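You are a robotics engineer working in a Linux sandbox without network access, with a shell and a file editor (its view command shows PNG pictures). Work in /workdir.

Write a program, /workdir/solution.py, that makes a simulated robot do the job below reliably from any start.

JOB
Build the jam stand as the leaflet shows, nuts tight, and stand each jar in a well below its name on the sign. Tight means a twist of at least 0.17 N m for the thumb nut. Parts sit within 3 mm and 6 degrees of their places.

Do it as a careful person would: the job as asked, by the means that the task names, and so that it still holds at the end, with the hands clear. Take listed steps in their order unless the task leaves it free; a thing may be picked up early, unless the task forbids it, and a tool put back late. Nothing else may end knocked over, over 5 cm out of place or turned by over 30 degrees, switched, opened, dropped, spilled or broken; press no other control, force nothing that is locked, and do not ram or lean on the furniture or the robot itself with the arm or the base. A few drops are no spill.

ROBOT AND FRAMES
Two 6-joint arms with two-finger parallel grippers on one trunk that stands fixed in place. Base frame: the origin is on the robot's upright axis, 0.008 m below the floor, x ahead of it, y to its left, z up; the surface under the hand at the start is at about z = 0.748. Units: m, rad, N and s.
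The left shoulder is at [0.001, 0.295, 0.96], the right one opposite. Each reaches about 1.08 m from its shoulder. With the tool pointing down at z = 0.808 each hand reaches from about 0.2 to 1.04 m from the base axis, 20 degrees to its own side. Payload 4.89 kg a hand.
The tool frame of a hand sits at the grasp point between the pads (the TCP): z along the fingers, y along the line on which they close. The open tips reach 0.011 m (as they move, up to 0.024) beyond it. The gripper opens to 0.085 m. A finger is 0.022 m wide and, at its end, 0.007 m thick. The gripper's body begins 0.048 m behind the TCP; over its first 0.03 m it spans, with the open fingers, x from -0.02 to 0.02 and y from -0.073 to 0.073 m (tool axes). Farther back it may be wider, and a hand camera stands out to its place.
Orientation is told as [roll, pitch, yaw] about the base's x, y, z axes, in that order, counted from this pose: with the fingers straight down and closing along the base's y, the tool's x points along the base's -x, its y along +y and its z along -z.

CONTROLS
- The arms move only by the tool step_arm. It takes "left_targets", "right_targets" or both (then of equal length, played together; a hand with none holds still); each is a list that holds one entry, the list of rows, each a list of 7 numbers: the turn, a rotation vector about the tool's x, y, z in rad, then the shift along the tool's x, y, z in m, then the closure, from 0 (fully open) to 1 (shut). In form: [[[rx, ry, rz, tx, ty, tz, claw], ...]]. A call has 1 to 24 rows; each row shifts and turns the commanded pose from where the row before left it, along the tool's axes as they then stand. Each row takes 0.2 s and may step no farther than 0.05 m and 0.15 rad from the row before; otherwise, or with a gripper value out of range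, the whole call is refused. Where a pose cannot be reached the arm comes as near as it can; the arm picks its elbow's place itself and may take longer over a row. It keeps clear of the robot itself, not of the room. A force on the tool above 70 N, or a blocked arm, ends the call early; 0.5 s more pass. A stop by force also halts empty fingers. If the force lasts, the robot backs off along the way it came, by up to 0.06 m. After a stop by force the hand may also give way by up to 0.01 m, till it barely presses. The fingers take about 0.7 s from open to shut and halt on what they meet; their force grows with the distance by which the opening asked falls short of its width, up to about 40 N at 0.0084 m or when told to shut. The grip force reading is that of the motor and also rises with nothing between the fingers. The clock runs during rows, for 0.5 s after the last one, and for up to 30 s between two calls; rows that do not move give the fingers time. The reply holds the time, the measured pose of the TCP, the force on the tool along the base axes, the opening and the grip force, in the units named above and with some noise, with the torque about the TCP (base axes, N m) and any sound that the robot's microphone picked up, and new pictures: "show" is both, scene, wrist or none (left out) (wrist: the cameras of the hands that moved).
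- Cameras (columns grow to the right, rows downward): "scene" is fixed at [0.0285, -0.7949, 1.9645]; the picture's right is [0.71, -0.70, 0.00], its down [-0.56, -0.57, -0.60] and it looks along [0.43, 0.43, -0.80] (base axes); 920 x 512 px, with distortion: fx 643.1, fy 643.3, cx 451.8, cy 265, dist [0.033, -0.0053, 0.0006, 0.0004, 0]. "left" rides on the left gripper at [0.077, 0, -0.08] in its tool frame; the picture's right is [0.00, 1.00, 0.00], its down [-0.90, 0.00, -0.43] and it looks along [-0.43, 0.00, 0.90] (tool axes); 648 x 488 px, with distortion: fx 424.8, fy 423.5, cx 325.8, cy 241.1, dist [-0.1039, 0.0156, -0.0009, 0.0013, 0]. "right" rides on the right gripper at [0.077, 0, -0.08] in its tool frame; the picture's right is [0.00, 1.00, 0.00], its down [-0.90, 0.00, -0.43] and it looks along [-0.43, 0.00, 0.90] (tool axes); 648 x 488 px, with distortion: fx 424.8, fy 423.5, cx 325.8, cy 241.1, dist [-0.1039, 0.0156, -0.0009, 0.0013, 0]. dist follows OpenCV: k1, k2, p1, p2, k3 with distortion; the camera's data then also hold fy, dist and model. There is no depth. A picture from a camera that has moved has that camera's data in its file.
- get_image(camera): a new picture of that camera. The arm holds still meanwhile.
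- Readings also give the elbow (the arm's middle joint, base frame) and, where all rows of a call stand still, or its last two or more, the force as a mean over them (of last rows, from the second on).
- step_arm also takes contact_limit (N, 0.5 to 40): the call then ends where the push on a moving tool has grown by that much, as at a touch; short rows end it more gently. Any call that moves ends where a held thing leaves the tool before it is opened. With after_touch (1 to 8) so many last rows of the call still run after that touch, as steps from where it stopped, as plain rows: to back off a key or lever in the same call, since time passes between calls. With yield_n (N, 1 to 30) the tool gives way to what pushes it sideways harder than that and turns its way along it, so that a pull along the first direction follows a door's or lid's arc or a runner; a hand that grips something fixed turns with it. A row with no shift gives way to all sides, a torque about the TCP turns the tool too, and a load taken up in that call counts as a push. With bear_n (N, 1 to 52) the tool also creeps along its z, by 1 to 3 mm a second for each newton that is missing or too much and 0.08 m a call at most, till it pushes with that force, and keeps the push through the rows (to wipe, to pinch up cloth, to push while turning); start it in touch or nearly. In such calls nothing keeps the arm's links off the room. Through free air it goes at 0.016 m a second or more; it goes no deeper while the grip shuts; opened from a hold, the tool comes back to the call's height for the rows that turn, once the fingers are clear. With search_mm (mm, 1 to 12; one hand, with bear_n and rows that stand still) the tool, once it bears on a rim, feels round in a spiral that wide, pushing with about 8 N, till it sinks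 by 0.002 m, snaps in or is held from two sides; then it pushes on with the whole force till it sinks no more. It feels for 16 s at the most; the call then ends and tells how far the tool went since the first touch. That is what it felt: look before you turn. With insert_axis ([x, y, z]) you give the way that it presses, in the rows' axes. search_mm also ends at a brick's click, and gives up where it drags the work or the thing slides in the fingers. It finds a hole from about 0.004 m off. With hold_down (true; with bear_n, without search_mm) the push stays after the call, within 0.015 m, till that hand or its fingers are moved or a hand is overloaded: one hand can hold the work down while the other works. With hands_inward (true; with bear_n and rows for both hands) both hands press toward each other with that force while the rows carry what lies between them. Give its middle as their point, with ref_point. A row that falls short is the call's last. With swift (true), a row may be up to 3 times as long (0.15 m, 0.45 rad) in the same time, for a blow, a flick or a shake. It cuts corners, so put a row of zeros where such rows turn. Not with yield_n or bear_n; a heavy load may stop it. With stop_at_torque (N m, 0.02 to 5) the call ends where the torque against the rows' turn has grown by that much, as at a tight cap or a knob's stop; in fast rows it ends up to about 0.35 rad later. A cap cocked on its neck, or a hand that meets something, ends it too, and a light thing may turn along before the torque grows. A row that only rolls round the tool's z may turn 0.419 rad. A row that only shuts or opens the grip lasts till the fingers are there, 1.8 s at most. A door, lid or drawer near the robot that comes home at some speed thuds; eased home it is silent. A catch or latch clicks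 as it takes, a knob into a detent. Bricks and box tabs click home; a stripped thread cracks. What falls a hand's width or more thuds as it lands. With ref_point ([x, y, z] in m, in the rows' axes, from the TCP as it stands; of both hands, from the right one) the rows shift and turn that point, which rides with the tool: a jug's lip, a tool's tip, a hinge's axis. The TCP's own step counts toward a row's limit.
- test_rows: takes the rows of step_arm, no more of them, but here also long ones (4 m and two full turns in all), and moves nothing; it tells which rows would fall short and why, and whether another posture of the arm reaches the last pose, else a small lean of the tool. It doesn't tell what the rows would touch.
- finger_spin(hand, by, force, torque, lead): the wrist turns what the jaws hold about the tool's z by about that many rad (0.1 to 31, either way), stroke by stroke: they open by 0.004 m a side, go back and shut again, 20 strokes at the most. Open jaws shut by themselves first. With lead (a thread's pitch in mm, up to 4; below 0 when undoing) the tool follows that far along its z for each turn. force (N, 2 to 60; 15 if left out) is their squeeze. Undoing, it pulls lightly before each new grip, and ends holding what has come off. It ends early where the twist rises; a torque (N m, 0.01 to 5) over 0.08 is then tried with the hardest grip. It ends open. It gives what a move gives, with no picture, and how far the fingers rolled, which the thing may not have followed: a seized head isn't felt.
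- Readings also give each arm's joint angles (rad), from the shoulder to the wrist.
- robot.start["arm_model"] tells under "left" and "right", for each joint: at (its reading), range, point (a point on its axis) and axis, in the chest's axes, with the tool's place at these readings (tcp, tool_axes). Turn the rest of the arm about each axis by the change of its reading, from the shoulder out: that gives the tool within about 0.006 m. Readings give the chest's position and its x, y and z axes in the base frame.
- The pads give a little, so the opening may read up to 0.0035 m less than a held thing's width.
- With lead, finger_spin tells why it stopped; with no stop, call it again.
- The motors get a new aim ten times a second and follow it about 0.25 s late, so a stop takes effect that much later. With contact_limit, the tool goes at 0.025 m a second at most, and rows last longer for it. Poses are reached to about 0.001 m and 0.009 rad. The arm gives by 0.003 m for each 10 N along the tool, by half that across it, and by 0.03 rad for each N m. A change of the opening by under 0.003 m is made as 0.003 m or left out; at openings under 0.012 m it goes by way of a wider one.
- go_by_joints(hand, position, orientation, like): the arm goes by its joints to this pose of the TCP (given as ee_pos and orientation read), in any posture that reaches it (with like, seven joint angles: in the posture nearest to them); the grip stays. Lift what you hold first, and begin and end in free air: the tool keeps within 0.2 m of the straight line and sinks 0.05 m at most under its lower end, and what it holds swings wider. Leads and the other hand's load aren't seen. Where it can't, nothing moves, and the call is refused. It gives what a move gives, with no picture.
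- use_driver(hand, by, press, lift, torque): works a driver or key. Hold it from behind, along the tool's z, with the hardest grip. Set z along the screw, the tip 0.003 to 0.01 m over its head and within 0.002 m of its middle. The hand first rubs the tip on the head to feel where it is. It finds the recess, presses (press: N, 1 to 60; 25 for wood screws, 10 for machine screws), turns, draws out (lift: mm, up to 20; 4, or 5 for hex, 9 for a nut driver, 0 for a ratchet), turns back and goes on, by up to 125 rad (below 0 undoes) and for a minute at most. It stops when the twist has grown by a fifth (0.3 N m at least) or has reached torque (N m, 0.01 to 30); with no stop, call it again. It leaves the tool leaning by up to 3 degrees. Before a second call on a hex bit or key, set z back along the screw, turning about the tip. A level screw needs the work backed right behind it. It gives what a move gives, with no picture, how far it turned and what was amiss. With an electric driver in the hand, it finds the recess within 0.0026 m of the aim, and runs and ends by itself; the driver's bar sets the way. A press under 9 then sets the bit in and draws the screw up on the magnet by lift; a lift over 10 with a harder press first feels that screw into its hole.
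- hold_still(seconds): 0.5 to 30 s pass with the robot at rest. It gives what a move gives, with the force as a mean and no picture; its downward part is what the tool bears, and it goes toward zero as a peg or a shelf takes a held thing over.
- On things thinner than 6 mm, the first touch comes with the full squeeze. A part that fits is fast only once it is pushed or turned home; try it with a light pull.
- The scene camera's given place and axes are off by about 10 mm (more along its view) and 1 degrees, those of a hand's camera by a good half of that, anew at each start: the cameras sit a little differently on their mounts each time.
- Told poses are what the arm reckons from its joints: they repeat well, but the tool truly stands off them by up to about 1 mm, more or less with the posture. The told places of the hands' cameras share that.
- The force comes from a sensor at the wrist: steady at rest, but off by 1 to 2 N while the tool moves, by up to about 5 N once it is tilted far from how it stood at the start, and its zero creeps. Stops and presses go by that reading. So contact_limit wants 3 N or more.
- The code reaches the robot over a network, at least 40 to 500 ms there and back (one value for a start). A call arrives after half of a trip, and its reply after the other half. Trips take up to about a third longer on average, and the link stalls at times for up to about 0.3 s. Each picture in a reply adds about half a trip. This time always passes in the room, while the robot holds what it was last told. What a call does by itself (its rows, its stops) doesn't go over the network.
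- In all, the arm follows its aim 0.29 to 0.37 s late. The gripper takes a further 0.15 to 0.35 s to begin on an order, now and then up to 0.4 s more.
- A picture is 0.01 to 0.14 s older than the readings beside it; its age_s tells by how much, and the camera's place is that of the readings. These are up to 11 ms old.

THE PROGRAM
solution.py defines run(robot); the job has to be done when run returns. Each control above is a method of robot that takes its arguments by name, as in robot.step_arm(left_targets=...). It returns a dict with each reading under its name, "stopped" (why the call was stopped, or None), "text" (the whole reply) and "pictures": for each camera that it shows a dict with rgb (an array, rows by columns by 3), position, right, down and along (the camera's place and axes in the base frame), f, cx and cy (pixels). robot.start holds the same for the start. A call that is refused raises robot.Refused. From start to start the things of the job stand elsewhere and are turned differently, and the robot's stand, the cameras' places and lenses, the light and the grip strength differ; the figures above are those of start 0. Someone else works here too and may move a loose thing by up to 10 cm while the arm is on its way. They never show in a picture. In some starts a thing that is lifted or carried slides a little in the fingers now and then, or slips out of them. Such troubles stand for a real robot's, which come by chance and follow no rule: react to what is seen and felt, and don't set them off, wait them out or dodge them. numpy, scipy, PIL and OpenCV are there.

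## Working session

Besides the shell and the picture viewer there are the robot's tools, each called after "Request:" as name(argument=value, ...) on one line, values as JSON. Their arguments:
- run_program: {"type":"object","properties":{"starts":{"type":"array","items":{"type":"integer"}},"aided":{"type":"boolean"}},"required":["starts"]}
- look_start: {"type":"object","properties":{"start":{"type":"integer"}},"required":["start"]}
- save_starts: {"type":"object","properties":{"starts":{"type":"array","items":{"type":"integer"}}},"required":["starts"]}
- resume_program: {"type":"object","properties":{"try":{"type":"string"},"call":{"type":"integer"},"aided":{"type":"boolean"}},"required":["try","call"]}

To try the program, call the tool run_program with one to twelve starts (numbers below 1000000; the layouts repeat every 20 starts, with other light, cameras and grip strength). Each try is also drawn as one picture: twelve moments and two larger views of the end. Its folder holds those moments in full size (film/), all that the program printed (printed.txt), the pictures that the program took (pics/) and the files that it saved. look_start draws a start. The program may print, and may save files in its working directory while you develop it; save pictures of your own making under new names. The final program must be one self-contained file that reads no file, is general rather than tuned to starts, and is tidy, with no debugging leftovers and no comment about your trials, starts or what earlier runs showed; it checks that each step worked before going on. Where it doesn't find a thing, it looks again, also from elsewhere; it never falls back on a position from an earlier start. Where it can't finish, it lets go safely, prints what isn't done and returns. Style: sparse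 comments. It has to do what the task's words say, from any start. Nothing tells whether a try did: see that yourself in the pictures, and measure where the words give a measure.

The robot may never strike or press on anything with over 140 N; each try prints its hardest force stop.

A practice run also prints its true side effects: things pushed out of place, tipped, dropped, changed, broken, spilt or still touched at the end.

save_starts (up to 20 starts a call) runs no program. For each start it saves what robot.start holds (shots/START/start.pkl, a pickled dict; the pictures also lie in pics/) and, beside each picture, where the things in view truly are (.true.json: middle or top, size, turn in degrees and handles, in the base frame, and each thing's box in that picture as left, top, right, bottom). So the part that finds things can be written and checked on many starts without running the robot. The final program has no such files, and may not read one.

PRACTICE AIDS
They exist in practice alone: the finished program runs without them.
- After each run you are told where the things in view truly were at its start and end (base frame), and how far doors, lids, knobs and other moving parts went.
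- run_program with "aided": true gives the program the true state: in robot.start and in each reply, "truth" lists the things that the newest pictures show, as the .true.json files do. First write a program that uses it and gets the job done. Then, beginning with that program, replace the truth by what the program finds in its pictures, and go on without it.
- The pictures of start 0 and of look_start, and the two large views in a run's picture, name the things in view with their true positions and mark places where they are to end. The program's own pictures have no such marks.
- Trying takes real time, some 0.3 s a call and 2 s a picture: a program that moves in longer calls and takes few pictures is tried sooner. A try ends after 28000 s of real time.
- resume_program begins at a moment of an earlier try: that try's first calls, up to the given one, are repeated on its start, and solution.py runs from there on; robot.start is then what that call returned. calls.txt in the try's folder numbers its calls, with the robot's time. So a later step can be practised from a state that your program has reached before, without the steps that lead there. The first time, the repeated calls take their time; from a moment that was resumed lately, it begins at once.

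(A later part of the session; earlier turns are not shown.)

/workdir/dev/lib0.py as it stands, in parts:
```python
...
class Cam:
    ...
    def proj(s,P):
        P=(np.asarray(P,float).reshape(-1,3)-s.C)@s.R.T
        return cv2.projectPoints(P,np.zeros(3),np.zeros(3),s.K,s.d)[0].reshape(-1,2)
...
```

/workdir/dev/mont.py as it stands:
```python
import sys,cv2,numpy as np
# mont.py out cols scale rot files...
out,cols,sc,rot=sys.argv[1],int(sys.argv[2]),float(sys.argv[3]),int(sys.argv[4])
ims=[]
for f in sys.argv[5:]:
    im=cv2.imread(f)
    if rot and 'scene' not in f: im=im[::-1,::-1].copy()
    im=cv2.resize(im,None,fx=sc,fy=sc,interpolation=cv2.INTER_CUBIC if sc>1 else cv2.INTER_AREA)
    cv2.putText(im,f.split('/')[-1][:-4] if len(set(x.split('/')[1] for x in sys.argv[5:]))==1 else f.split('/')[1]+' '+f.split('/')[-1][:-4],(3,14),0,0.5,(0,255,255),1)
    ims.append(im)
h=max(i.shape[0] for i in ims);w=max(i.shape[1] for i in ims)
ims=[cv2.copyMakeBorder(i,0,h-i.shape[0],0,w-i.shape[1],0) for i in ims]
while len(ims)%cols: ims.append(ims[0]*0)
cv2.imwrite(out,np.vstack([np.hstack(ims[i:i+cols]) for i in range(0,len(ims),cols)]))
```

Request:
run_program(starts=[0])

```text
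start 0: the program ran to its end; ended at 64 s after 49 calls; force stops 0; side effects: none; picture: runs/004_start0/film.png
truly, at the start (base frame, m): stand plinth middle [0.731, -0.108, 0.759], turned -80.0 degrees; stepped cheek middle [0.74, -0.422, 0.821], turned -123.0 degrees; stepped cheek middle [0.77, -0.377, 0.821], turned -123.0 degrees; cross rail middle [0.474, -0.068, 0.766], turned -91.0 degrees; jam sign middle [0.514, -0.068, 0.796], turned -91.0 degrees; jar shelf middle [0.702, 0.13, 0.755], turned -3.0 degrees; jar shelf middle [0.76, 0.363, 0.755], turned 106.0 degrees; gooseberry jar middle [0.479, -0.32, 0.772], turned 98.0 degrees; apricot jar middle [0.517, -0.57, 0.772], turned 154.0 degrees; strawberry jar middle [0.5, -0.399, 0.772], turned -168.0 degrees; blackberry jar middle [0.575, -0.343, 0.772], turned 24.0 degrees; blackberry jar middle [0.622, -0.581, 0.772], turned -113.0 degrees; strawberry jar middle [0.579, -0.421, 0.772], turned -55.0 degrees; apricot jar middle [0.858, -0.535, 0.772], turned 174.0 degrees; gooseberry jar middle [0.728, -0.569, 0.772], turned 174.0 degrees; thumb nut middle [0.505, 0.402, 0.756], turned 73.0 degrees
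truly, at the end (base frame, m): stand plinth middle [0.731, -0.108, 0.759], turned -80.0 degrees; stepped cheek middle [0.74, -0.422, 0.821], turned -123.0 degrees; stepped cheek middle [0.77, -0.377, 0.821], turned -123.0 degrees; cross rail middle [0.474, -0.068, 0.766], turned -91.0 degrees; jam sign middle [0.514, -0.068, 0.796], turned -91.0 degrees; jar shelf middle [0.702, 0.13, 0.755], turned -3.0 degrees; jar shelf middle [0.76, 0.363, 0.755], turned 106.0 degrees; gooseberry jar middle [0.479, -0.32, 0.772], turned 98.0 degrees; apricot jar middle [0.517, -0.57, 0.772], turned 154.0 degrees; strawberry jar middle [0.5, -0.399, 0.772], turned -168.0 degrees; blackberry jar middle [0.575, -0.343, 0.772], turned 24.0 degrees; blackberry jar middle [0.622, -0.581, 0.772], turned -113.0 degrees; strawberry jar middle [0.579, -0.421, 0.772], turned -55.0 degrees; apricot jar middle [0.858, -0.535, 0.772], turned 174.0 degrees; gooseberry jar middle [0.728, -0.569, 0.772], turned 174.0 degrees; thumb nut middle [0.505, 0.402, 0.756], turned 73.0 degrees
93, -0.101]
zero 29.1 err [-0.   0.2  0.2] [ 2. -5. -3.] 0.0851 [0.187, 0.209, 0.0, 1.449, 1.463, 1.593, -0.101]
-ry2 30.2 err [-0.   0.2  0.2] [ 2. -3. -3.] 0.0851 [0.187, 0.209, 0.0, 1.449, 1.463, 1.593, -0.101]
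-ry2 31.2 err [-0.   0.2  0.1] [ 3. -1. -3.] 0.0851 [0.187, 0.209, 0.0, 1.449, 1.463, 1.593, -0.101]
-ry2 32.3 err [-0.   0.2  0.2] [ 3.  1. -3.] 0.0851 [0.187, 0.209, 0.0, 1.449, 1.463, 1.593, -0.101]
-ry2 33.3 err [-0.   0.2  0.2] [ 4.  3. -3.] 0.0851 [0.187, 0.209, 0.0, 1.449, 1.463, 1.593, -0.101]
-ry2 34.4 err [-0.1  0.4  0.2] [-2. -0. -4.] 0.0851 [0.185, 0.204, 0.0, 1.456, 1.471, 1.59, -0.105]
-ry2 35.4 err [-0.   0.3  0.2] [-2.  2. -4.] 0.0851 [0.185, 0.204, 0.0, 1.456, 1.471, 1.59, -0.105]
mix 36.6 err [-0.1  0.5  0.6] [-2.  0.  2.] 0.0851 [0.183, 0.171, 0.0, 1.545, 1.332, 1.627, -0.293]
zero 38.1 err [0.2 0.4 0.5] [-1.  2.  4.] 0.0851 [0.183, 0.173, 0.0, 1.543, 1.33, 1.628, -0.293]
zero 42.2 err [0.2 0.4 0.5] [-1.  2.  4.] 0.0851 [0.183, 0.173, 0.0, 1.543, 1.33, 1.628, -0.293]
move left [0.58 0.55 0.83] err [ 1.4 -0.2  0.3] [ 0.11 -0.   -0.4 ] F [0.4, -0.1, 1.1]
claw 0.00 46.4 err [0.1 0.  0. ] [ 2. -2.  0.] 0.0851 [-0.496, 0.363, 0.0, 2.023, 2.391, 1.573, -0.501]
claw 0.20 48.1 err [0.1 0.  0. ] [ 2. -2.  0.] 0.0684 [-0.496, 0.363, 0.0, 2.023, 2.391, 1.573, -0.501]
claw 0.30 49.8 err [0.1 0.  0. ] [ 2. -2.  0.] 0.0593 [-0.496, 0.363, 0.0, 2.023, 2.391, 1.573, -0.501]
claw 0.40 51.6 err [0.1 0.  0. ] [ 2. -2.  0.] 0.0511 [-0.496, 0.363, 0.0, 2.023, 2.391, 1.573, -0.501]
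claw 0.50 53.1 err [0.1 0.  0. ] [ 2. -2.  0.] 0.0424 [-0.496, 0.363, 0.0, 2.023, 2.391, 1.573, -0.501]
claw 0.60 54.7 err [0.1 0.  0. ] [ 2. -2.  0.] 0.0344 [-0.496, 0.363, 0.0, 2.023, 2.391, 1.573, -0.501]
claw 0.70 56.4 err [0.1 0.  0. ] [ 2. -2.  0.] 0.0253 [-0.496, 0.363, 0.0, 2.023, 2.391, 1.573, -0.501]
claw 0.80 58.1 err [0.1 0.  0. ] [ 2. -2.  0.] 0.0173 [-0.496, 0.363, 0.0, 2.023, 2.391, 1.573, -0.501]
claw 0.86 59.9 err [0.1 0.  0. ] [ 2. -2.  0.] 0.0123 [-0.496, 0.363, 0.0, 2.023, 2.391, 1.573, -0.501]
claw 0.91 61.9 err [0.1 0.  0. ] [ 2. -2.  0.] 0.0084 [-0.496, 0.363, 0.0, 2.023, 2.391, 1.573, -0.501]
claw 1.00 63.6 err [0.1 0.  0. ] [ 2. -2.  0.] 0.0 [-0.496, 0.363, 0.0, 2.023, 2.391, 1.573, -0.501]
left hand would fall short: row 1 (row 1: joint 3 at its end (1 is at the shoulder); short by 0.211 m and 0.0 rad; no clear posture reaches the last pose from here)
{'stopped': None, 'text': 'every row is in reach', 'every row is in reach': '', 'pictures': {}}
```

```bash
cd /workdir; head -24 runs/004_start0/printed.txt; ls runs/004_start0/pics/*.png
```

```text
zero 1.6 err [0. 0. 0.] [0. 0. 0.] 0.0851 [0.44, 0.298, 0.0, 1.374, 1.67, 1.571, 0.438]
y 3.3 err [-0.2 -0.   0.2] [-3.  0.  0.] 0.0851 [0.171, 0.098, 0.0, 1.616, 1.716, 1.567, 0.169]
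zero 4.3 err [-0.2 -0.1  0.2] [ 0.  0. -2.] 0.0851 [0.171, 0.099, 0.0, 1.614, 1.714, 1.571, 0.171]
zero 5.8 err [-0.2 -0.1  0.2] [0. 0. 0.] 0.0851 [0.171, 0.099, 0.0, 1.614, 1.714, 1.571, 0.171]
-y.5 6.8 err [-0.2  0.4  0.2] [0. 0. 0.] 0.0851 [0.171, 0.099, 0.0, 1.614, 1.714, 1.571, 0.171]
-y.5 7.9 err [-0.4 -0.   0.2] [0. 0. 0.] 0.0851 [0.175, 0.099, 0.0, 1.614, 1.712, 1.571, 0.173]
-y.5 8.9 err [-0.2  0.6  0.1] [0. 0. 0.] 0.0851 [0.173, 0.099, 0.0, 1.613, 1.714, 1.571, 0.173]
-y.5 10.0 err [ 0.2 -0.   0.2] [0. 0. 0.] 0.0851 [0.176, 0.101, 0.0, 1.613, 1.712, 1.571, 0.175]
-y.5 11.0 err [0.1 0.6 0.3] [0. 0. 0.] 0.0851 [0.176, 0.101, 0.0, 1.613, 1.712, 1.571, 0.175]
x.5 12.0 err [-0.2 -0.1  0.1] [0. 0. 0.] 0.0851 [0.176, 0.099, 0.0, 1.613, 1.714, 1.571, 0.176]
x.5 13.1 err [ 0.3 -0.1  0.1] [0. 0. 0.] 0.0851 [0.176, 0.099, 0.0, 1.613, 1.712, 1.571, 0.176]
x.5 14.2 err [-0.   0.5  0. ] [0. 0. 0.] 0.0851 [0.176, 0.098, 0.0, 1.616, 1.714, 1.571, 0.175]
x.5 15.2 err [-0.1 -0.   0.5] [0. 0. 0.] 0.0851 [0.178, 0.098, 0.0, 1.616, 1.714, 1.571, 0.176]
x.5 16.2 err [ 0.4 -0.   0.5] [0. 0. 0.] 0.0851 [0.178, 0.098, 0.0, 1.616, 1.714, 1.571, 0.176]
rz 17.7 err [0.1 0.3 0.3] [ 0.  0. -0.] 0.0851 [0.176, 0.096, 0.0, 1.618, 1.714, 1.571, -0.124]
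zero 18.7 err [0.1 0.4 0.3] [0. 0. 1.] 0.0851 [0.176, 0.096, 0.0, 1.618, 1.714, 1.571, -0.122]
zero 20.2 err [0.1 0.4 0.3] [0. 0. 1.] 0.0851 [0.176, 0.096, 0.0, 1.618, 1.714, 1.571, -0.122]
-rz2 21.2 err [0.1 0.4 0.3] [ 0.  0. -1.] 0.0851 [0.176, 0.096, 0.0, 1.618, 1.714, 1.571, -0.122]
-rz2 22.3 err [0.1 0.4 0.3] [ 0.  0. -3.] 0.0851 [0.176, 0.096, 0.0, 1.618, 1.714, 1.571, -0.122]
-rz2 23.3 err [0.1 0.4 0.3] [ 0.  0. -5.] 0.0851 [0.176, 0.096, 0.0, 1.618, 1.714, 1.571, -0.122]
-rz2 24.4 err [0.1 0.4 0.3] [0. 0. 2.] 0.0851 [0.176, 0.096, 0.0, 1.618, 1.714, 1.571, -0.113]
-rz2 25.4 err [0.1 0.4 0.3] [0. 0. 0.] 0.0851 [0.176, 0.096, 0.0, 1.618, 1.714, 1.571, -0.113]
-rz2 26.5 err [0.1 0.3 0.3] [ 0.  0. -2.] 0.0851 [0.176, 0.096, 0.0, 1.618, 1.714, 1.571, -0.113]
ry 27.7 err [-0.1  0.1  0.5] [ 2. -5. -3.] 0.0851 [0.187, 0.208, 0.0, 1.449, 1.463, 1.593, -0.101]
runs/004_start0/pics/000_left.png
runs/004_start0/pics/000_right.png
runs/004_start0/pics/000_scene.png
runs/004_start0/pics/044_left.png
runs/004_start0/pics/046_left.png
runs/004_start0/pics/047_left.png
runs/004_start0/pics/048_left.png
runs/004_start0/pics/050_left.png
runs/004_start0/pics/051_left.png
runs/004_start0/pics/052_left.png
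runs/004_start0/pics/053_left.png
runs/004_start0/pics/055_left.png
runs/004_start0/pics/056_left.png
runs/004_start0/pics/057_left.png
```

```bash
cd /workdir; cat > dev/rect.py <<'E'
exec(open('dev/lib0.py').read())
import json
def load(f):
    p=json.load(open(f+'.json')); p['rgb']=cv2.imread(f+'.png')[:,:,::-1].copy(); return p
def rect(c,O,U,V,ur,vr,res=0.00025):
    us=np.arange(ur[0],ur[1],res); vs=np.arange(vr[1],vr[0],-res)
    g=np.array(O)+us[None,:,None]*np.array(U)+vs[:,None,None]*np.array(V)
    uv=c.proj(g).reshape(len(vs),len(us),2).astype('f4')
    im=cv2.remap(c.rgb,uv[...,0],uv[...,1],cv2.INTER_CUBIC)[:,:,::-1].copy()
    for u in np.arange(np.ceil(ur[0]*100),ur[1]*100):
        x=int(round((u/100-ur[0])/res)); im[::4,x]=255; cv2.putText(im,'%d'%(u*10),(x+1,10),0,0.35,(255,255,255))
    for v in np.arange(np.ceil(vr[0]*100),vr[1]*100):
        y=min(len(vs)-1,int(round((vr[1]-v/100)/res))); im[y,::4]=255; cv2.putText(im,'%d'%(v*10),(1,y-1),0,0.35,(255,255,255))
    return im
if __name__=='__main__':
    R='runs/003_start0/pics/'
    a=np.radians(-33);U=np.array([np.cos(a),np.sin(a),0]);N=np.array([-np.sin(a),np.cos(a),0])
    i1=rect(Cam(load(R+'037_right')),np.array([0.74,-0.422,0.753])-0.006*N,U,[0,0,1],(-0.17,0.17),(-0.01,0.15))
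    a=np.radians(-91);U=np.array([np.cos(a),np.sin(a),0])
    i2=rect(Cam(load(R+'021_left')),[0.470,-0.068,0.753],U,[0,0,1],(-0.17,0.17),(-0.015,0.04))
    a=np.radians(-3);U=np.array([np.cos(a),np.sin(a),0]);N=np.array([-np.sin(a),np.cos(a),0])
    i3=rect(Cam(load(R+'031_left')),[0.702,0.13,0.762],U,N,(-0.17,0.17),(-0.04,0.04))
    cv2.imwrite('/tmp/m.png',np.vstack([i1,i2,i3]))
E
python3 dev/rect.py; python3 dev/mont.py /tmp/m2.png 3 0.7 0 runs/004_start0/pics/0{44,47,50,52,55,57}_left.png
```

```text
(no output)
```

View /tmp/m.png

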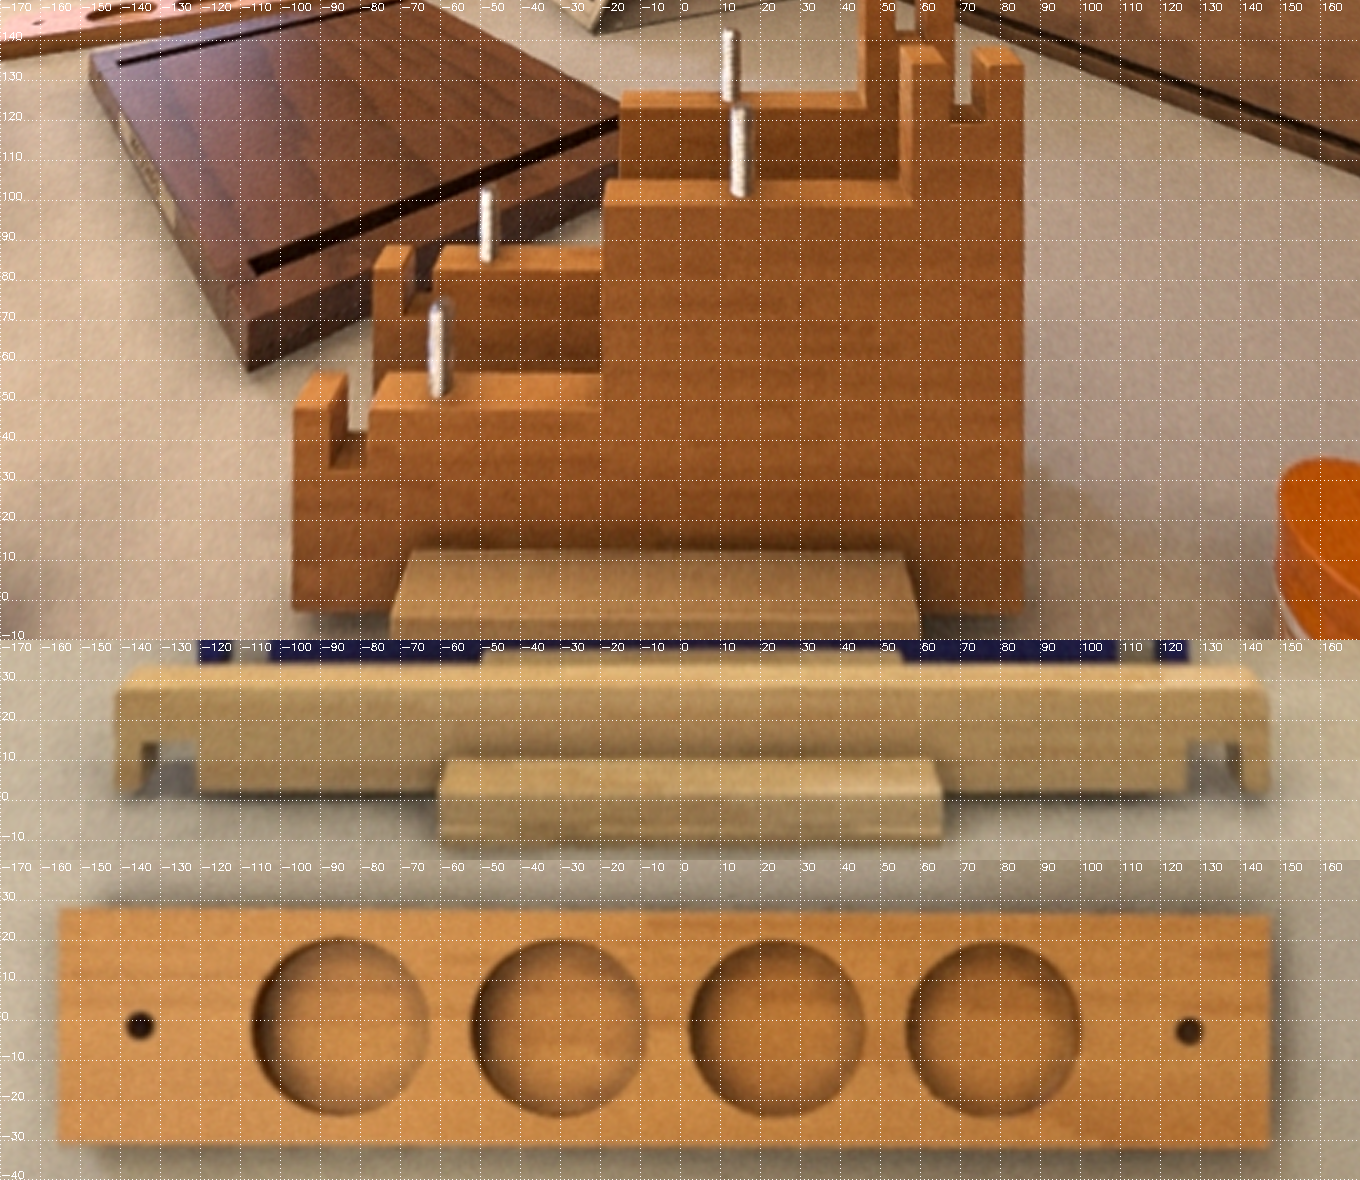

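View /tmp/m2.png

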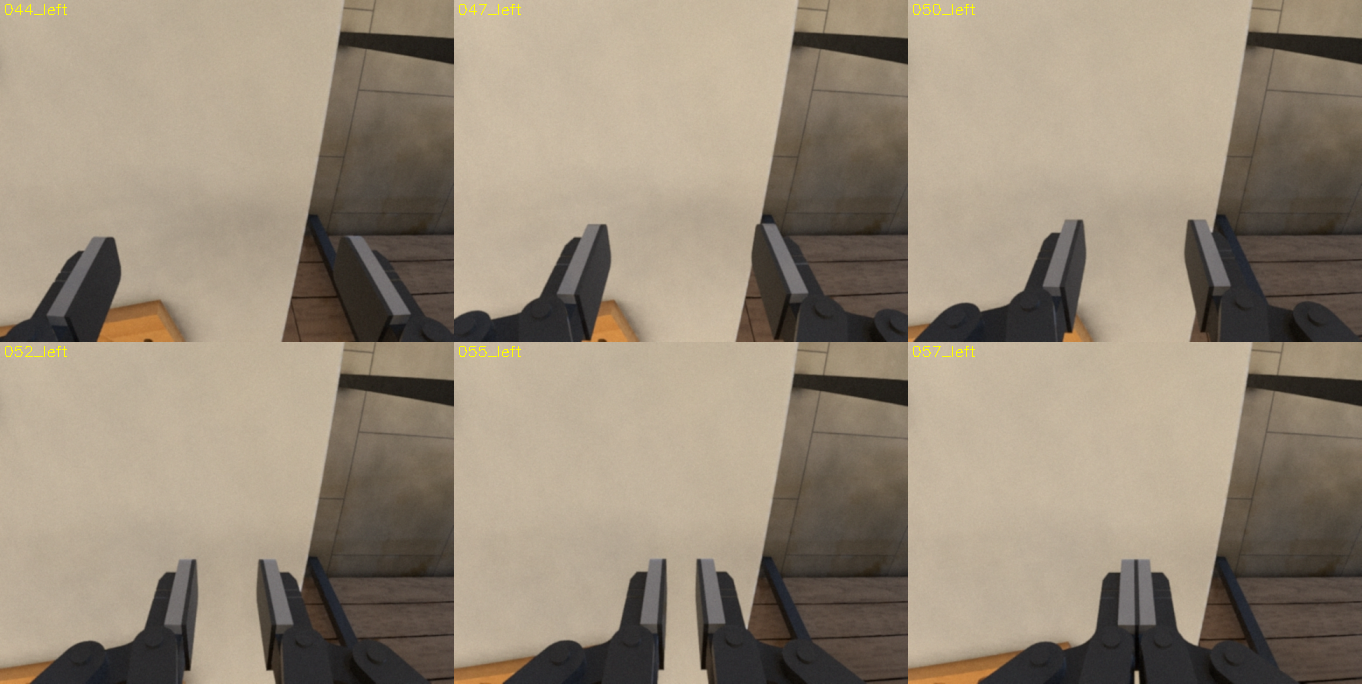

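```bash
cd /workdir; mkdir -p src; cat > src/a_geom.py <<'E'
"""Builds the jam stand in the leaflet's order and stands the jars below their names."""
import itertools

import cv2
import numpy as np
from scipy import ndimage
from scipy.spatial.transform import Rotation

MM = 0.001
DEG = np.pi / 180
UP = np.array([0.0, 0.0, 1.0])
HANDS = ("left", "right")


# ---------------------------------------------------------------- poses

def pose(position=(0, 0, 0), turn=(0, 0, 0)):
    """A 4 x 4 pose from a position and a rotation vector or matrix."""
    T = np.eye(4)
    turn = np.asarray(turn, float)
    T[:3, :3] = turn if turn.ndim == 2 else cv2.Rodrigues(turn)[0]
    T[:3, 3] = position
    return T


def inverse(T):
    return pose(-T[:3, :3].T @ T[:3, 3], T[:3, :3].T)


def apply(T, points):
    return np.asarray(points, float) @ T[:3, :3].T + T[:3, 3]


def shifted(T, by):
    return pose(T[:3, 3] + by, T[:3, :3])


def yawed(angle):
    return pose(turn=(0, 0, angle))


def pitched(angle):
    return pose(turn=(0, angle, 0))


def turn_of(T):
    return Rotation.from_matrix(T[:3, :3]).as_rotvec()


def yaw_of(T):
    return np.arctan2(T[1, 0], T[0, 0])


def wrap(angle):
    return (angle + np.pi) % (2 * np.pi) - np.pi


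def norm(v):
    return np.linalg.norm(v, axis=-1)


def unit(v):
    return v / np.maximum(norm(v), 1e-12)[..., None]


def swing(a, b):
    """The smallest rotation vector that takes direction a to direction b."""
    axis = np.cross(a, b)
    return unit(axis) * np.arctan2(norm(axis), a @ b)


TOOL_DOWN = pose(turn=np.diag([-1.0, 1.0, -1.0]))
CAMERA_MOUNT = pose((0.077, 0, -0.08), np.array([[0, 1, 0], [-0.9028, 0, -0.43], [-0.43, 0, 0.9028]]).T)


def viewpoint(target, distance, heading, slant):
    """The tool pose whose camera sees the target along a heading, slanted from the vertical."""
    T = yawed(heading) @ pitched(25.5 * DEG - slant) @ TOOL_DOWN
    camera = T @ CAMERA_MOUNT
    return shifted(T, np.asarray(target) - distance * camera[:3, 2] - camera[:3, 3])
E
cat > dev/collect.py <<'E'

def ik(h,T):
    s=1 if h=='left' else -1
    z=T[:3,2]; w=T[:3,3]-0.242*z-np.array([0.06,s*0.42,0.96])
    a=np.arctan2(w[1],w[0])+s*np.arcsin(0.134/norm(w[:2]))
    e=np.array([np.cos(a),np.sin(a),0]); n=np.cross(UP,e); u=unit(np.cross(z,n))
    w4=w-0.1*u
    return np.hypot(w4@e,w4[2])
class Bot:
    def __init__(s,r):
        s.r=r; s.last=r.start; s.cmd={h:s.pose(h) for h in HANDS}; s.claw={h:0 for h in HANDS}; s.log=[]
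    def pose(s,h): return pose(s.last[h+'_ee_pos'],Rotation.from_euler('xyz',s.last[h+'_orientation']).as_matrix())@TOOL_DOWN
    def rows(s,h,T,step=0.045):
        A=s.cmd[h]; rv=turn_of(inverse(A)@T); d=T[:3,3]-A[:3,3]
        n=int(max(1,np.ceil(norm(d)/step),np.ceil(norm(rv)/0.14))); out=[]; P=A
        for f in list(np.arange(1,n)/n)+[1-0.3/n,1,1]:
            Q=shifted(A@pose(turn=rv*f),d*f); D=inverse(P)@Q; P=Q
            out.append([*map(float,turn_of(D)),*map(float,D[:3,3]),s.claw[h]])
        s.cmd[h]=T
        return out
    def move(s,goals,step=0.045,**kw):
        rows={h:s.rows(h,T,step) for h,T in goals.items()}
        n=max(map(len,rows.values()))
        for h in rows: rows[h]+=[[0]*6+[s.claw[h]]]*(n-len(rows[h]))
        for i in range(0,n,24):
            s.last=s.r.step_arm(**{h+'_targets':[r[i:i+24]] for h,r in rows.items()},**kw)
            if s.last['stopped']: print('STOP',s.last['stopped']); break
        for h,T in goals.items():
            e=s.pose(h)[:3,3]-T[:3,3]
            print(h,T[:3,3].round(3),round(ik(h,T),3),(e*1000).round(1),(turn_of(s.pose(h)@inverse(T))*1000).round(0))
            if norm(e)>0.003 or s.last['stopped']: s.cmd[h]=s.pose(h); print(s.last['text'][:200], s.last['text'][-400:])
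    def snap(s,h,tag):
        r=s.r.get_image(camera=h); s.log.append(dict(tag=tag,hand=h,pic=r['pictures'][h],read={k:v for k,v in s.last.items() if k!='pictures'},own={k:v for k,v in r.items() if k!='pictures'}))
def run(robot):
    import pickle
    b=Bot(robot)
    for x,yl,yr,hd,sl in ((0.62,0.08,-0.55,0,10),(0.62,0.32,-0.32,0,10),(0.62,0.55,-0.08,0,10),(0.85,0.55,-0.08,20,18),(0.85,0.3,-0.3,0,18),(0.85,0.08,-0.55,-20,18)):
        b.move({'left':viewpoint((x,yl,0.745),0.52,hd*DEG,sl*DEG),'right':viewpoint((x,yr,0.745),0.52,hd*DEG,sl*DEG)})
        for h in HANDS: b.snap(h,'survey')
    c=np.array([t for t in robot.start['truth'] if t['name']=='stand plinth'][0]['centre'])
    park={h:pose((0.45,s*0.6,1.1))@TOOL_DOWN for h,s in zip(HANDS,(1,-1))}
    b.move(park)
    for h,s in zip(HANDS,(1,-1)):
        for hd,sl,d in ((-100,25,0.3),(-50,45,0.3),(0,15,0.3),(0,50,0.33),(70,20,0.3)):
            T=viewpoint(c+[-0.03,s*0.16,0],d,s*hd*DEG,sl*DEG)
            while ik(h,T)>0.805: T=shifted(T,[-0.01,s*0.003,0])
            b.move({h:T}); b.snap(h,'close')
        b.move({h:park[h]})
    pickle.dump(dict(log=b.log,start=robot.start),open('log.pkl','wb'))
E
cat src/a_geom.py dev/collect.py > solution.py
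```

```text
(no output)
```

Request:
run_program(starts=[0,2,4,6], aided=true)

```text
start 0: the program ran to its end; ended at 62 s after 41 calls; force stops 0; side effects: none; picture: runs/005_start0/film.png
truly, at the start (base frame, m): stand plinth middle [0.731, -0.108, 0.759], turned -80.0 degrees; stepped cheek middle [0.74, -0.422, 0.821], turned -123.0 degrees; stepped cheek middle [0.77, -0.377, 0.821], turned -123.0 degrees; cross rail middle [0.474, -0.068, 0.766], turned -91.0 degrees; jam sign middle [0.514, -0.068, 0.796], turned -91.0 degrees; jar shelf middle [0.702, 0.13, 0.755], turned -3.0 degrees; jar shelf middle [0.76, 0.363, 0.755], turned 106.0 degrees; gooseberry jar middle [0.479, -0.32, 0.772], turned 98.0 degrees; apricot jar middle [0.517, -0.57, 0.772], turned 154.0 degrees; strawberry jar middle [0.5, -0.399, 0.772], turned -168.0 degrees; blackberry jar middle [0.575, -0.343, 0.772], turned 24.0 degrees; blackberry jar middle [0.622, -0.581, 0.772], turned -113.0 degrees; strawberry jar middle [0.579, -0.421, 0.772], turned -55.0 degrees; apricot jar middle [0.858, -0.535, 0.772], turned 174.0 degrees; gooseberry jar middle [0.728, -0.569, 0.772], turned 174.0 degrees; thumb nut middle [0.505, 0.402, 0.756], turned 73.0 degrees
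truly, at the end (base frame, m): stand plinth middle [0.731, -0.108, 0.759], turned -80.0 degrees; stepped cheek middle [0.74, -0.422, 0.821], turned -123.0 degrees; stepped cheek middle [0.77, -0.377, 0.821], turned -123.0 degrees; cross rail middle [0.474, -0.068, 0.766], turned -91.0 degrees; jam sign middle [0.514, -0.068, 0.796], turned -91.0 degrees; jar shelf middle [0.702, 0.13, 0.755], turned -3.0 degrees; jar shelf middle [0.76, 0.363, 0.755], turned 106.0 degrees; gooseberry jar middle [0.479, -0.32, 0.772], turned 98.0 degrees; apricot jar middle [0.517, -0.57, 0.772], turned 154.0 degrees; strawberry jar middle [0.5, -0.399, 0.772], turned -168.0 degrees; blackberry jar middle [0.575, -0.343, 0.772], turned 24.0 degrees; blackberry jar middle [0.622, -0.581, 0.772], turned -113.0 degrees; strawberry jar middle [0.579, -0.421, 0.772], turned -55.0 degrees; apricot jar middle [0.858, -0.535, 0.772], turned 174.0 degrees; gooseberry jar middle [0.728, -0.569, 0.772], turned 174.0 degrees; thumb nut middle [0.505, 0.402, 0.756], turned 73.0 degrees
left [0.583 0.08  1.159] 0.73 [-0.4  0.1 -0.1] [-4.  1.  1.]
right [ 0.583 -0.55   1.159] 0.67 [-0.   0.1  0. ] [ 2. -4. -1.]
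left [0.583 0.32  1.159] 0.667 [-0.6 -0.1 -0.2] [-4.  1.  1.]
right [ 0.583 -0.32   1.159] 0.667 [-0.   0.1 -0.1] [ 0. -4.  0.]
left [0.583 0.55  1.159] 0.67 [0.3 0.  0.2] [-4.  1.  1.]
right [ 0.583 -0.08   1.159] 0.73 [-0.3  0.1 -0.1] [ 0. -2.  0.]
left [0.761 0.518 1.15 ] 0.768 [ 0.1 -0.1  0.1] [ 1. -2. -0.]
right [ 0.761 -0.112  1.15 ] 0.817 [-0.6 -0.1 -0.9] [-1.  2. -0.]
left [0.755 0.3   1.15 ] 0.767 [-0.2 -0.9  0.5] [-4. -2. -1.]
right [ 0.755 -0.3    1.15 ] 0.767 [-0.2  0.1 -0.1] [ 0. -5.  2.]
left [0.761 0.112 1.15 ] 0.817 [-0.6 -0.3  0. ] [-2.  1. -4.]
right [ 0.761 -0.518  1.15 ] 0.768 [ 0.1 -0.5  0.2] [ 2. -1. -0.]
left [0.45 0.6  1.1 ] 0.491 [-0.2  0.5  0. ] [-2.  0. -2.]
right [ 0.45 -0.6   1.1 ] 0.491 [ 0.7  0.3 -0.1] [ 2. -2. -3.]
left [0.71  0.102 0.95 ] 0.654 [-0.3  0.   0. ] [1. 2. 2.]
left [0.629 0.138 0.922] 0.478 [-0.3  0.8 -0. ] [ 3. -3. -4.]
left [0.685 0.052 0.956] 0.7 [-0.1  0.1 -0.5] [-0.  3.  2.]
left [0.552 0.052 0.93 ] 0.454 [-0.9  0.4  0.5] [4. 4. 2.]
left [0.69  0.021 0.954] 0.671 [-0.7  1.2 -0.2] [ 5.  4. -0.]
left [0.45 0.6  1.1 ] 0.491 [-1.2 -0.3  0.8] [ 0. -2.  3.]
right [ 0.71  -0.318  0.95 ] 0.591 [ 0.1  0.5 -0.4] [ 4. -1. -1.]
right [ 0.629 -0.354  0.922] 0.437 [ 0.6  0.4 -0. ] [-4. -0.  4.]
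right [ 0.685 -0.268  0.956] 0.627 [-0.5  1.  -0. ] [ 1.  2. -0.]
right [ 0.552 -0.268  0.93 ] 0.341 [0.  0.5 0. ] [2. 2. 1.]
right [ 0.69  -0.237  0.954] 0.594 [-0.2  0.4 -0.8] [-3.  1. -1.]
right [ 0.45 -0.6   1.1 ] 0.491 [-0.3  0.8  0.3] [-2.  1.  0.]

start 2: the program ran to its end; ended at 62 s after 41 calls; force stops 0; side effects: none; picture: runs/005_start2/film.png
truly, at the start (base frame, m): stand plinth middle [0.852, -0.008, 0.753], turned -91.0 degrees; stepped cheek middle [0.883, -0.302, 0.816], turned -87.0 degrees; stepped cheek middle [0.88, -0.248, 0.816], turned -87.0 degrees; cross rail middle [0.639, -0.016, 0.761], turned -81.0 degrees; jam sign middle [0.678, -0.01, 0.791], turned -81.0 degrees; jar shelf middle [0.766, 0.205, 0.75], turned 1.0 degrees; jar shelf middle [0.874, 0.315, 0.75], turned -5.0 degrees; gooseberry jar middle [0.874, -0.396, 0.767], turned -119.0 degrees; apricot jar middle [0.669, -0.26, 0.767], turned 169.0 degrees; strawberry jar middle [0.802, -0.412, 0.767], turned 91.0 degrees; blackberry jar middle [0.75, -0.247, 0.767], turned 9.0 degrees; blackberry jar middle [0.823, -0.527, 0.767], turned -45.0 degrees; strawberry jar middle [0.706, -0.427, 0.767], turned -105.0 degrees; apricot jar middle [1.065, -0.374, 0.767], turned -155.0 degrees; gooseberry jar middle [1.113, -0.296, 0.767], turned 31.0 degrees; thumb nut middle [0.999, 0.224, 0.751], turned -24.0 degrees
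truly, at the end (base frame, m): stand plinth middle [0.852, -0.008, 0.753], turned -91.0 degrees; stepped cheek middle [0.883, -0.302, 0.816], turned -87.0 degrees; stepped cheek middle [0.88, -0.248, 0.816], turned -87.0 degrees; cross rail middle [0.639, -0.016, 0.761], turned -81.0 degrees; jam sign middle [0.678, -0.01, 0.791], turned -81.0 degrees; jar shelf middle [0.766, 0.205, 0.75], turned 1.0 degrees; jar shelf middle [0.874, 0.315, 0.75], turned -5.0 degrees; gooseberry jar middle [0.874, -0.396, 0.767], turned -119.0 degrees; apricot jar middle [0.669, -0.26, 0.767], turned 169.0 degrees; strawberry jar middle [0.802, -0.412, 0.767], turned 91.0 degrees; blackberry jar middle [0.75, -0.247, 0.767], turned 9.0 degrees; blackberry jar middle [0.823, -0.527, 0.767], turned -45.0 degrees; strawberry jar middle [0.706, -0.427, 0.767], turned -105.0 degrees; apricot jar middle [1.065, -0.374, 0.767], turned -155.0 degrees; gooseberry jar middle [1.113, -0.296, 0.767], turned 31.0 degrees; thumb nut middle [0.999, 0.224, 0.751], turned -24.0 degrees
left [0.583 0.08  1.159] 0.73 [ 0.3  0.2 -0.4] [ 3. -2. -1.]
right [ 0.583 -0.55   1.159] 0.67 [-0.2  0.1  0. ] [0. 0. 0.]
left [0.583 0.32  1.159] 0.667 [-0.2  0.3 -0.4] [ 3. -2. -1.]
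right [ 0.583 -0.32   1.159] 0.667 [ 0.4  0.2 -0.2] [0. 0. 0.]
left [0.583 0.55  1.159] 0.67 [-0.5  0.  -0.2] [ 3. -2. -1.]
right [ 0.583 -0.08   1.159] 0.73 [-0.3  0.2 -0.4] [0. 0. 0.]
left [0.761 0.518 1.15 ] 0.768 [-0.2  0.1 -0.1] [1. 2. 2.]
right [ 0.761 -0.112  1.15 ] 0.817 [-0.5 -0.4  0. ] [-1. -2. -2.]
left [0.755 0.3   1.15 ] 0.767 [-0.4  0.  -0.1] [ 4.  0. -1.]
right [ 0.755 -0.3    1.15 ] 0.767 [-0.5 -0.2  0.3] [ 3.  0. -0.]
left [0.761 0.112 1.15 ] 0.817 [-0.4  0.5  0.1] [ 4. -1. -0.]
right [ 0.761 -0.518  1.15 ] 0.768 [-0.1 -0.4  0.3] [4. 1. 3.]
left [0.45 0.6  1.1 ] 0.491 [-0.3  0.2 -0.2] [2. 0. 0.]
right [ 0.45 -0.6   1.1 ] 0.491 [ 0.5  0.6 -0.4] [ 0. -2.  0.]
left [0.831 0.202 0.944] 0.726 [-0.   0.1 -0.1] [-3.  3. -2.]
left [0.75  0.238 0.916] 0.561 [-0.5  0.4  0.1] [1. 4. 3.]
left [0.806 0.152 0.95 ] 0.765 [-0.5  0.3 -0.3] [ 5. -2.  1.]
left [0.673 0.152 0.924] 0.492 [0.3 0.6 0.3] [-2. -0.  1.]
left [0.811 0.121 0.948] 0.734 [-0.2  0.5 -0.3] [ 2. -2.  5.]
left [0.45 0.6  1.1 ] 0.491 [-1.5 -0.4  0.3] [2. 3. 2.]
right [ 0.831 -0.218  0.944] 0.722 [1.  0.4 0.2] [-3.  5.  4.]
right [ 0.75  -0.254  0.916] 0.558 [0.7 0.1 0.5] [ 4.  2. -2.]
right [ 0.806 -0.168  0.95 ] 0.761 [0.4 0.3 0.5] [ 2. -3.  3.]
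right [ 0.673 -0.168  0.924] 0.485 [0.  0.2 0.6] [ 0.  2. -2.]
right [ 0.811 -0.137  0.948] 0.729 [ 0.1  0.  -0.2] [-0.  1. -3.]
right [ 0.45 -0.6   1.1 ] 0.491 [-0.7  0.6  0.2] [-1.  0. -3.]

start 4: the program ran to its end; ended at 71 s after 41 calls; force stops 0; side effects: none; picture: runs/005_start4/film.png
truly, at the start (base frame, m): stand plinth middle [0.837, 0.158, 0.752], turned 80.0 degrees; stepped cheek middle [0.81, -0.155, 0.815], turned -75.0 degrees; stepped cheek middle [0.797, -0.103, 0.815], turned -75.0 degrees; cross rail middle [0.625, 0.138, 0.76], turned -84.0 degrees; jam sign middle [0.665, 0.143, 0.79], turned -84.0 degrees; jar shelf middle [0.783, 0.387, 0.749], turned 7.0 degrees; jar shelf middle [0.812, 0.629, 0.749], turned -109.0 degrees; gooseberry jar middle [0.678, -0.053, 0.766], turned -88.0 degrees; apricot jar middle [0.783, -0.364, 0.766], turned 38.0 degrees; strawberry jar middle [0.655, -0.27, 0.766], turned 122.0 degrees; blackberry jar middle [0.598, 0.025, 0.766], turned -88.0 degrees; blackberry jar middle [0.607, -0.134, 0.766], turned 42.0 degrees; strawberry jar middle [1.037, -0.051, 0.766], turned 107.0 degrees; apricot jar middle [0.799, -0.273, 0.766], turned -137.0 degrees; gooseberry jar middle [0.951, -0.256, 0.766], turned 169.0 degrees; thumb nut middle [0.657, 0.582, 0.75], turned -65.0 degrees
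truly, at the end (base frame, m): stand plinth middle [0.837, 0.158, 0.752], turned 80.0 degrees; stepped cheek middle [0.81, -0.155, 0.815], turned -75.0 degrees; stepped cheek middle [0.797, -0.103, 0.815], turned -75.0 degrees; cross rail middle [0.625, 0.138, 0.76], turned -84.0 degrees; jam sign middle [0.665, 0.143, 0.79], turned -84.0 degrees; jar shelf middle [0.783, 0.387, 0.749], turned 7.0 degrees; jar shelf middle [0.812, 0.629, 0.749], turned -109.0 degrees; strawberry jar middle [0.655, -0.27, 0.766], turned 122.0 degrees; blackberry jar middle [0.607, -0.134, 0.766], turned 42.0 degrees; strawberry jar middle [1.037, -0.051, 0.766], turned 107.0 degrees; apricot jar middle [0.799, -0.273, 0.766], turned -137.0 degrees; gooseberry jar middle [0.951, -0.256, 0.766], turned 169.0 degrees; thumb nut middle [0.657, 0.582, 0.75], turned -65.0 degrees; thumb nut middle [0.578, 0.508, 0.75], turned -141.0 degrees; thumb nut middle [0.579, 0.656, 0.75], turned 37.0 degrees; thumb nut middle [0.696, 0.478, 0.75], turned -26.0 degrees
left [0.583 0.08  1.159] 0.73 [ 0.2  0.5 -0.3] [ 3. -4. -1.]
right [ 0.583 -0.55   1.159] 0.67 [ 0.2  0.6 -0.3] [0. 3. 0.]
left [0.583 0.32  1.159] 0.667 [-0.   0.3 -0.2] [ 3. -4. -1.]
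right [ 0.583 -0.32   1.159] 0.667 [0.3 0.2 0.2] [0. 3. 0.]
left [0.583 0.55  1.159] 0.67 [0.2 0.5 0.4] [ 4. -6. -1.]
right [ 0.583 -0.08   1.159] 0.73 [0.3 0.8 0.1] [0. 3. 0.]
left [0.761 0.518 1.15 ] 0.768 [-0.1 -0.1  1.1] [-0. -2.  0.]
right [ 0.761 -0.112  1.15 ] 0.817 [ 0.   0.  -0.8] [-2. -1.  0.]
left [0.755 0.3   1.15 ] 0.767 [ 0.1 -0.2  0.3] [-2. -6.  0.]
right [ 0.755 -0.3    1.15 ] 0.767 [0.  0.1 0.1] [0. 2. 0.]
left [0.761 0.112 1.15 ] 0.817 [-0.4  0.1  0.3] [-1. -2.  0.]
right [ 0.761 -0.518  1.15 ] 0.768 [ 0.4 -0.3 -0.3] [ 2. -3.  2.]
left [0.45 0.6  1.1 ] 0.491 [0.  0.5 0.7] [-2.  1. -4.]
right [ 0.45 -0.6   1.1 ] 0.491 [0.6 0.5 0. ] [-2.  0.  0.]
left [0.816 0.368 0.943] 0.683 [ 0.3 -0.2  0.8] [-1.  0.  1.]
left [0.735 0.404 0.915] 0.538 [-0.2  0.8  0.6] [4. 1. 0.]
left [0.791 0.318 0.949] 0.715 [-0.2 -0.1  0.5] [ 2. -1. -0.]
left [0.658 0.318 0.923] 0.423 [0.3 0.2 0.6] [-2. -1.  0.]
left [0.796 0.287 0.947] 0.68 [-0.3  0.7  0.2] [4. 4. 3.]
left [0.45 0.6  1.1 ] 0.491 [-0.4 -0.7  1.3] [ 0. -2.  1.]
right [ 0.816 -0.052  0.943] 0.765 [ 0.3 -0.2  0.3] [ 1. -5. -1.]
right [ 0.735 -0.088  0.915] 0.59 [0.5 0.1 0.1] [ 2. -4. -0.]
right [ 0.781 -0.005  0.949] 0.799 [ 0.3  0.  -0. ] [-2.  2.  0.]
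right [ 0.658 -0.002  0.923] 0.562 [-0.4 -0.4  0.5] [-1. -1.  2.]
right [0.796 0.029 0.947] 0.781 [ 0.  -0.1  0.4] [-5.  2. -3.]
right [ 0.45 -0.6   1.1 ] 0.491 [-1.4  0.6  1.2] [-2.  0. -2.]

start 6: the program ran to its end; ended at 59 s after 41 calls; force stops 0; side effects: none; picture: runs/005_start6/film.png
truly, at the start (base frame, m): stand plinth middle [0.783, 0.061, 0.756], turned -86.0 degrees; stepped cheek middle [0.907, -0.211, 0.819], turned -59.0 degrees; stepped cheek middle [0.879, -0.165, 0.819], turned -59.0 degrees; cross rail middle [0.504, 0.096, 0.759], turned -84.0 degrees; jam sign middle [0.598, 0.079, 0.794], turned -89.0 degrees; jar shelf middle [0.654, 0.529, 0.753], turned -15.0 degrees; jar shelf middle [0.717, 0.387, 0.753], turned 10.0 degrees; gooseberry jar middle [0.646, -0.31, 0.77], turned 164.0 degrees; apricot jar middle [0.555, -0.22, 0.77], turned -41.0 degrees; strawberry jar middle [0.627, -0.236, 0.77], turned -173.0 degrees; blackberry jar middle [0.685, -0.151, 0.77], turned 8.0 degrees; blackberry jar middle [0.889, -0.39, 0.77], turned -80.0 degrees; strawberry jar middle [0.566, -0.362, 0.77], turned -162.0 degrees; apricot jar middle [0.674, -0.43, 0.77], turned 6.0 degrees; gooseberry jar middle [0.784, -0.343, 0.77], turned -179.0 degrees; thumb nut middle [0.856, 0.277, 0.754], turned -32.0 degrees
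truly, at the end (base frame, m): stand plinth middle [0.783, 0.061, 0.756], turned -86.0 degrees; stepped cheek middle [0.907, -0.211, 0.819], turned -59.0 degrees; stepped cheek middle [0.879, -0.165, 0.819], turned -59.0 degrees; cross rail middle [0.504, 0.096, 0.759], turned -84.0 degrees; jam sign middle [0.598, 0.079, 0.794], turned -89.0 degrees; jar shelf middle [0.654, 0.529, 0.753], turned -15.0 degrees; jar shelf middle [0.717, 0.387, 0.753], turned 10.0 degrees; gooseberry jar middle [0.646, -0.31, 0.77], turned 164.0 degrees; apricot jar middle [0.555, -0.22, 0.77], turned -41.0 degrees; strawberry jar middle [0.627, -0.236, 0.77], turned -173.0 degrees; blackberry jar middle [0.685, -0.151, 0.77], turned 8.0 degrees; blackberry jar middle [0.889, -0.39, 0.77], turned -80.0 degrees; strawberry jar middle [0.566, -0.362, 0.77], turned -162.0 degrees; apricot jar middle [0.674, -0.43, 0.77], turned 6.0 degrees; gooseberry jar middle [0.784, -0.343, 0.77], turned -179.0 degrees; thumb nut middle [0.856, 0.277, 0.754], turned -32.0 degrees
left [0.583 0.08  1.159] 0.73 [-0.  -0.4 -0.3] [-0. -2. -2.]
right [ 0.583 -0.55   1.159] 0.67 [ 0.1 -0.4  0.1] [-0.  0.  2.]
left [0.583 0.32  1.159] 0.667 [-0.3 -0.1 -0.3] [-0. -2. -2.]
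right [ 0.583 -0.32   1.159] 0.667 [-0.1 -0.3 -0.1] [-0.  0.  2.]
left [0.583 0.55  1.159] 0.67 [-0.7 -0.7  0. ] [-0. -2. -2.]
right [ 0.583 -0.08   1.159] 0.73 [ 0.2 -0.3 -0.2] [-0.  0.  2.]
left [0.761 0.518 1.15 ] 0.768 [ 0.2 -0.4  0.3] [3. 2. 2.]
right [ 0.761 -0.112  1.15 ] 0.817 [ 0.1 -0.8 -0.3] [ 2.  1. -0.]
left [0.755 0.3   1.15 ] 0.767 [ 0.3 -0.4  0.1] [5. 0. 1.]
right [ 0.755 -0.3    1.15 ] 0.767 [-0.4 -1.2  0.3] [0. 0. 0.]
left [0.761 0.112 1.15 ] 0.817 [-0.2 -0.4 -0.3] [-3. -1.  3.]
right [ 0.761 -0.518  1.15 ] 0.768 [ 0.1 -1.2  0.3] [-1.  4. -2.]
left [0.45 0.6  1.1 ] 0.491 [-0.3 -0.2 -0.4] [-2.  0. -2.]
right [ 0.45 -0.6   1.1 ] 0.491 [-0.2 -0.3 -0.1] [-3.  2.  0.]
left [0.762 0.271 0.947] 0.647 [ 0.1 -0.1  0.3] [ 1. -2.  1.]
left [0.681 0.307 0.919] 0.487 [ 0.1 -0.3  0.3] [-1.  4.  2.]
left [0.737 0.221 0.953] 0.684 [-0.2  0.1  0.2] [-0.  2.  2.]
left [0.604 0.221 0.927] 0.403 [-0.4 -0.6  0.2] [0. 2. 0.]
left [0.742 0.19  0.951] 0.651 [-0.1 -0.3 -0.3] [4. 4. 7.]
left [0.45 0.6  1.1 ] 0.491 [-1.5 -0.8  1. ] [-0.  3.  3.]
right [ 0.762 -0.149  0.947] 0.681 [-0.4 -0.7 -0.2] [-4. -3. -3.]
right [ 0.681 -0.185  0.919] 0.509 [-0.4 -0.7  1. ] [ 1.  2. -1.]
right [ 0.737 -0.099  0.953] 0.723 [-0.2 -0.6  0.2] [-2.  2. -3.]
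right [ 0.604 -0.099  0.927] 0.463 [-0.4 -1.5  0.7] [ 5.  1. -1.]
right [ 0.742 -0.068  0.951] 0.693 [-0.2 -0.5  0.4] [-3.  1. -3.]
right [ 0.45 -0.6   1.1 ] 0.491 [-1.4 -0.1  0.6] [-3.  0. -2.]
```

```bash
cd /workdir; ls runs runs/005*
```

```text
runs:
002_start4
003_start0
004_start0
005_start0
005_start2
005_start4
005_start6

runs/005_start0:
calls.txt
film
film.png
log.pkl
pics
printed.txt
solution.py

runs/005_start2:
calls.txt
film
film.png
log.pkl
pics
printed.txt
solution.py

runs/005_start4:
calls.txt
film
film.png
log.pkl
pics
printed.txt
solution.py

runs/005_start6:
calls.txt
film
film.png
log.pkl
pics
printed.txt
solution.py
```

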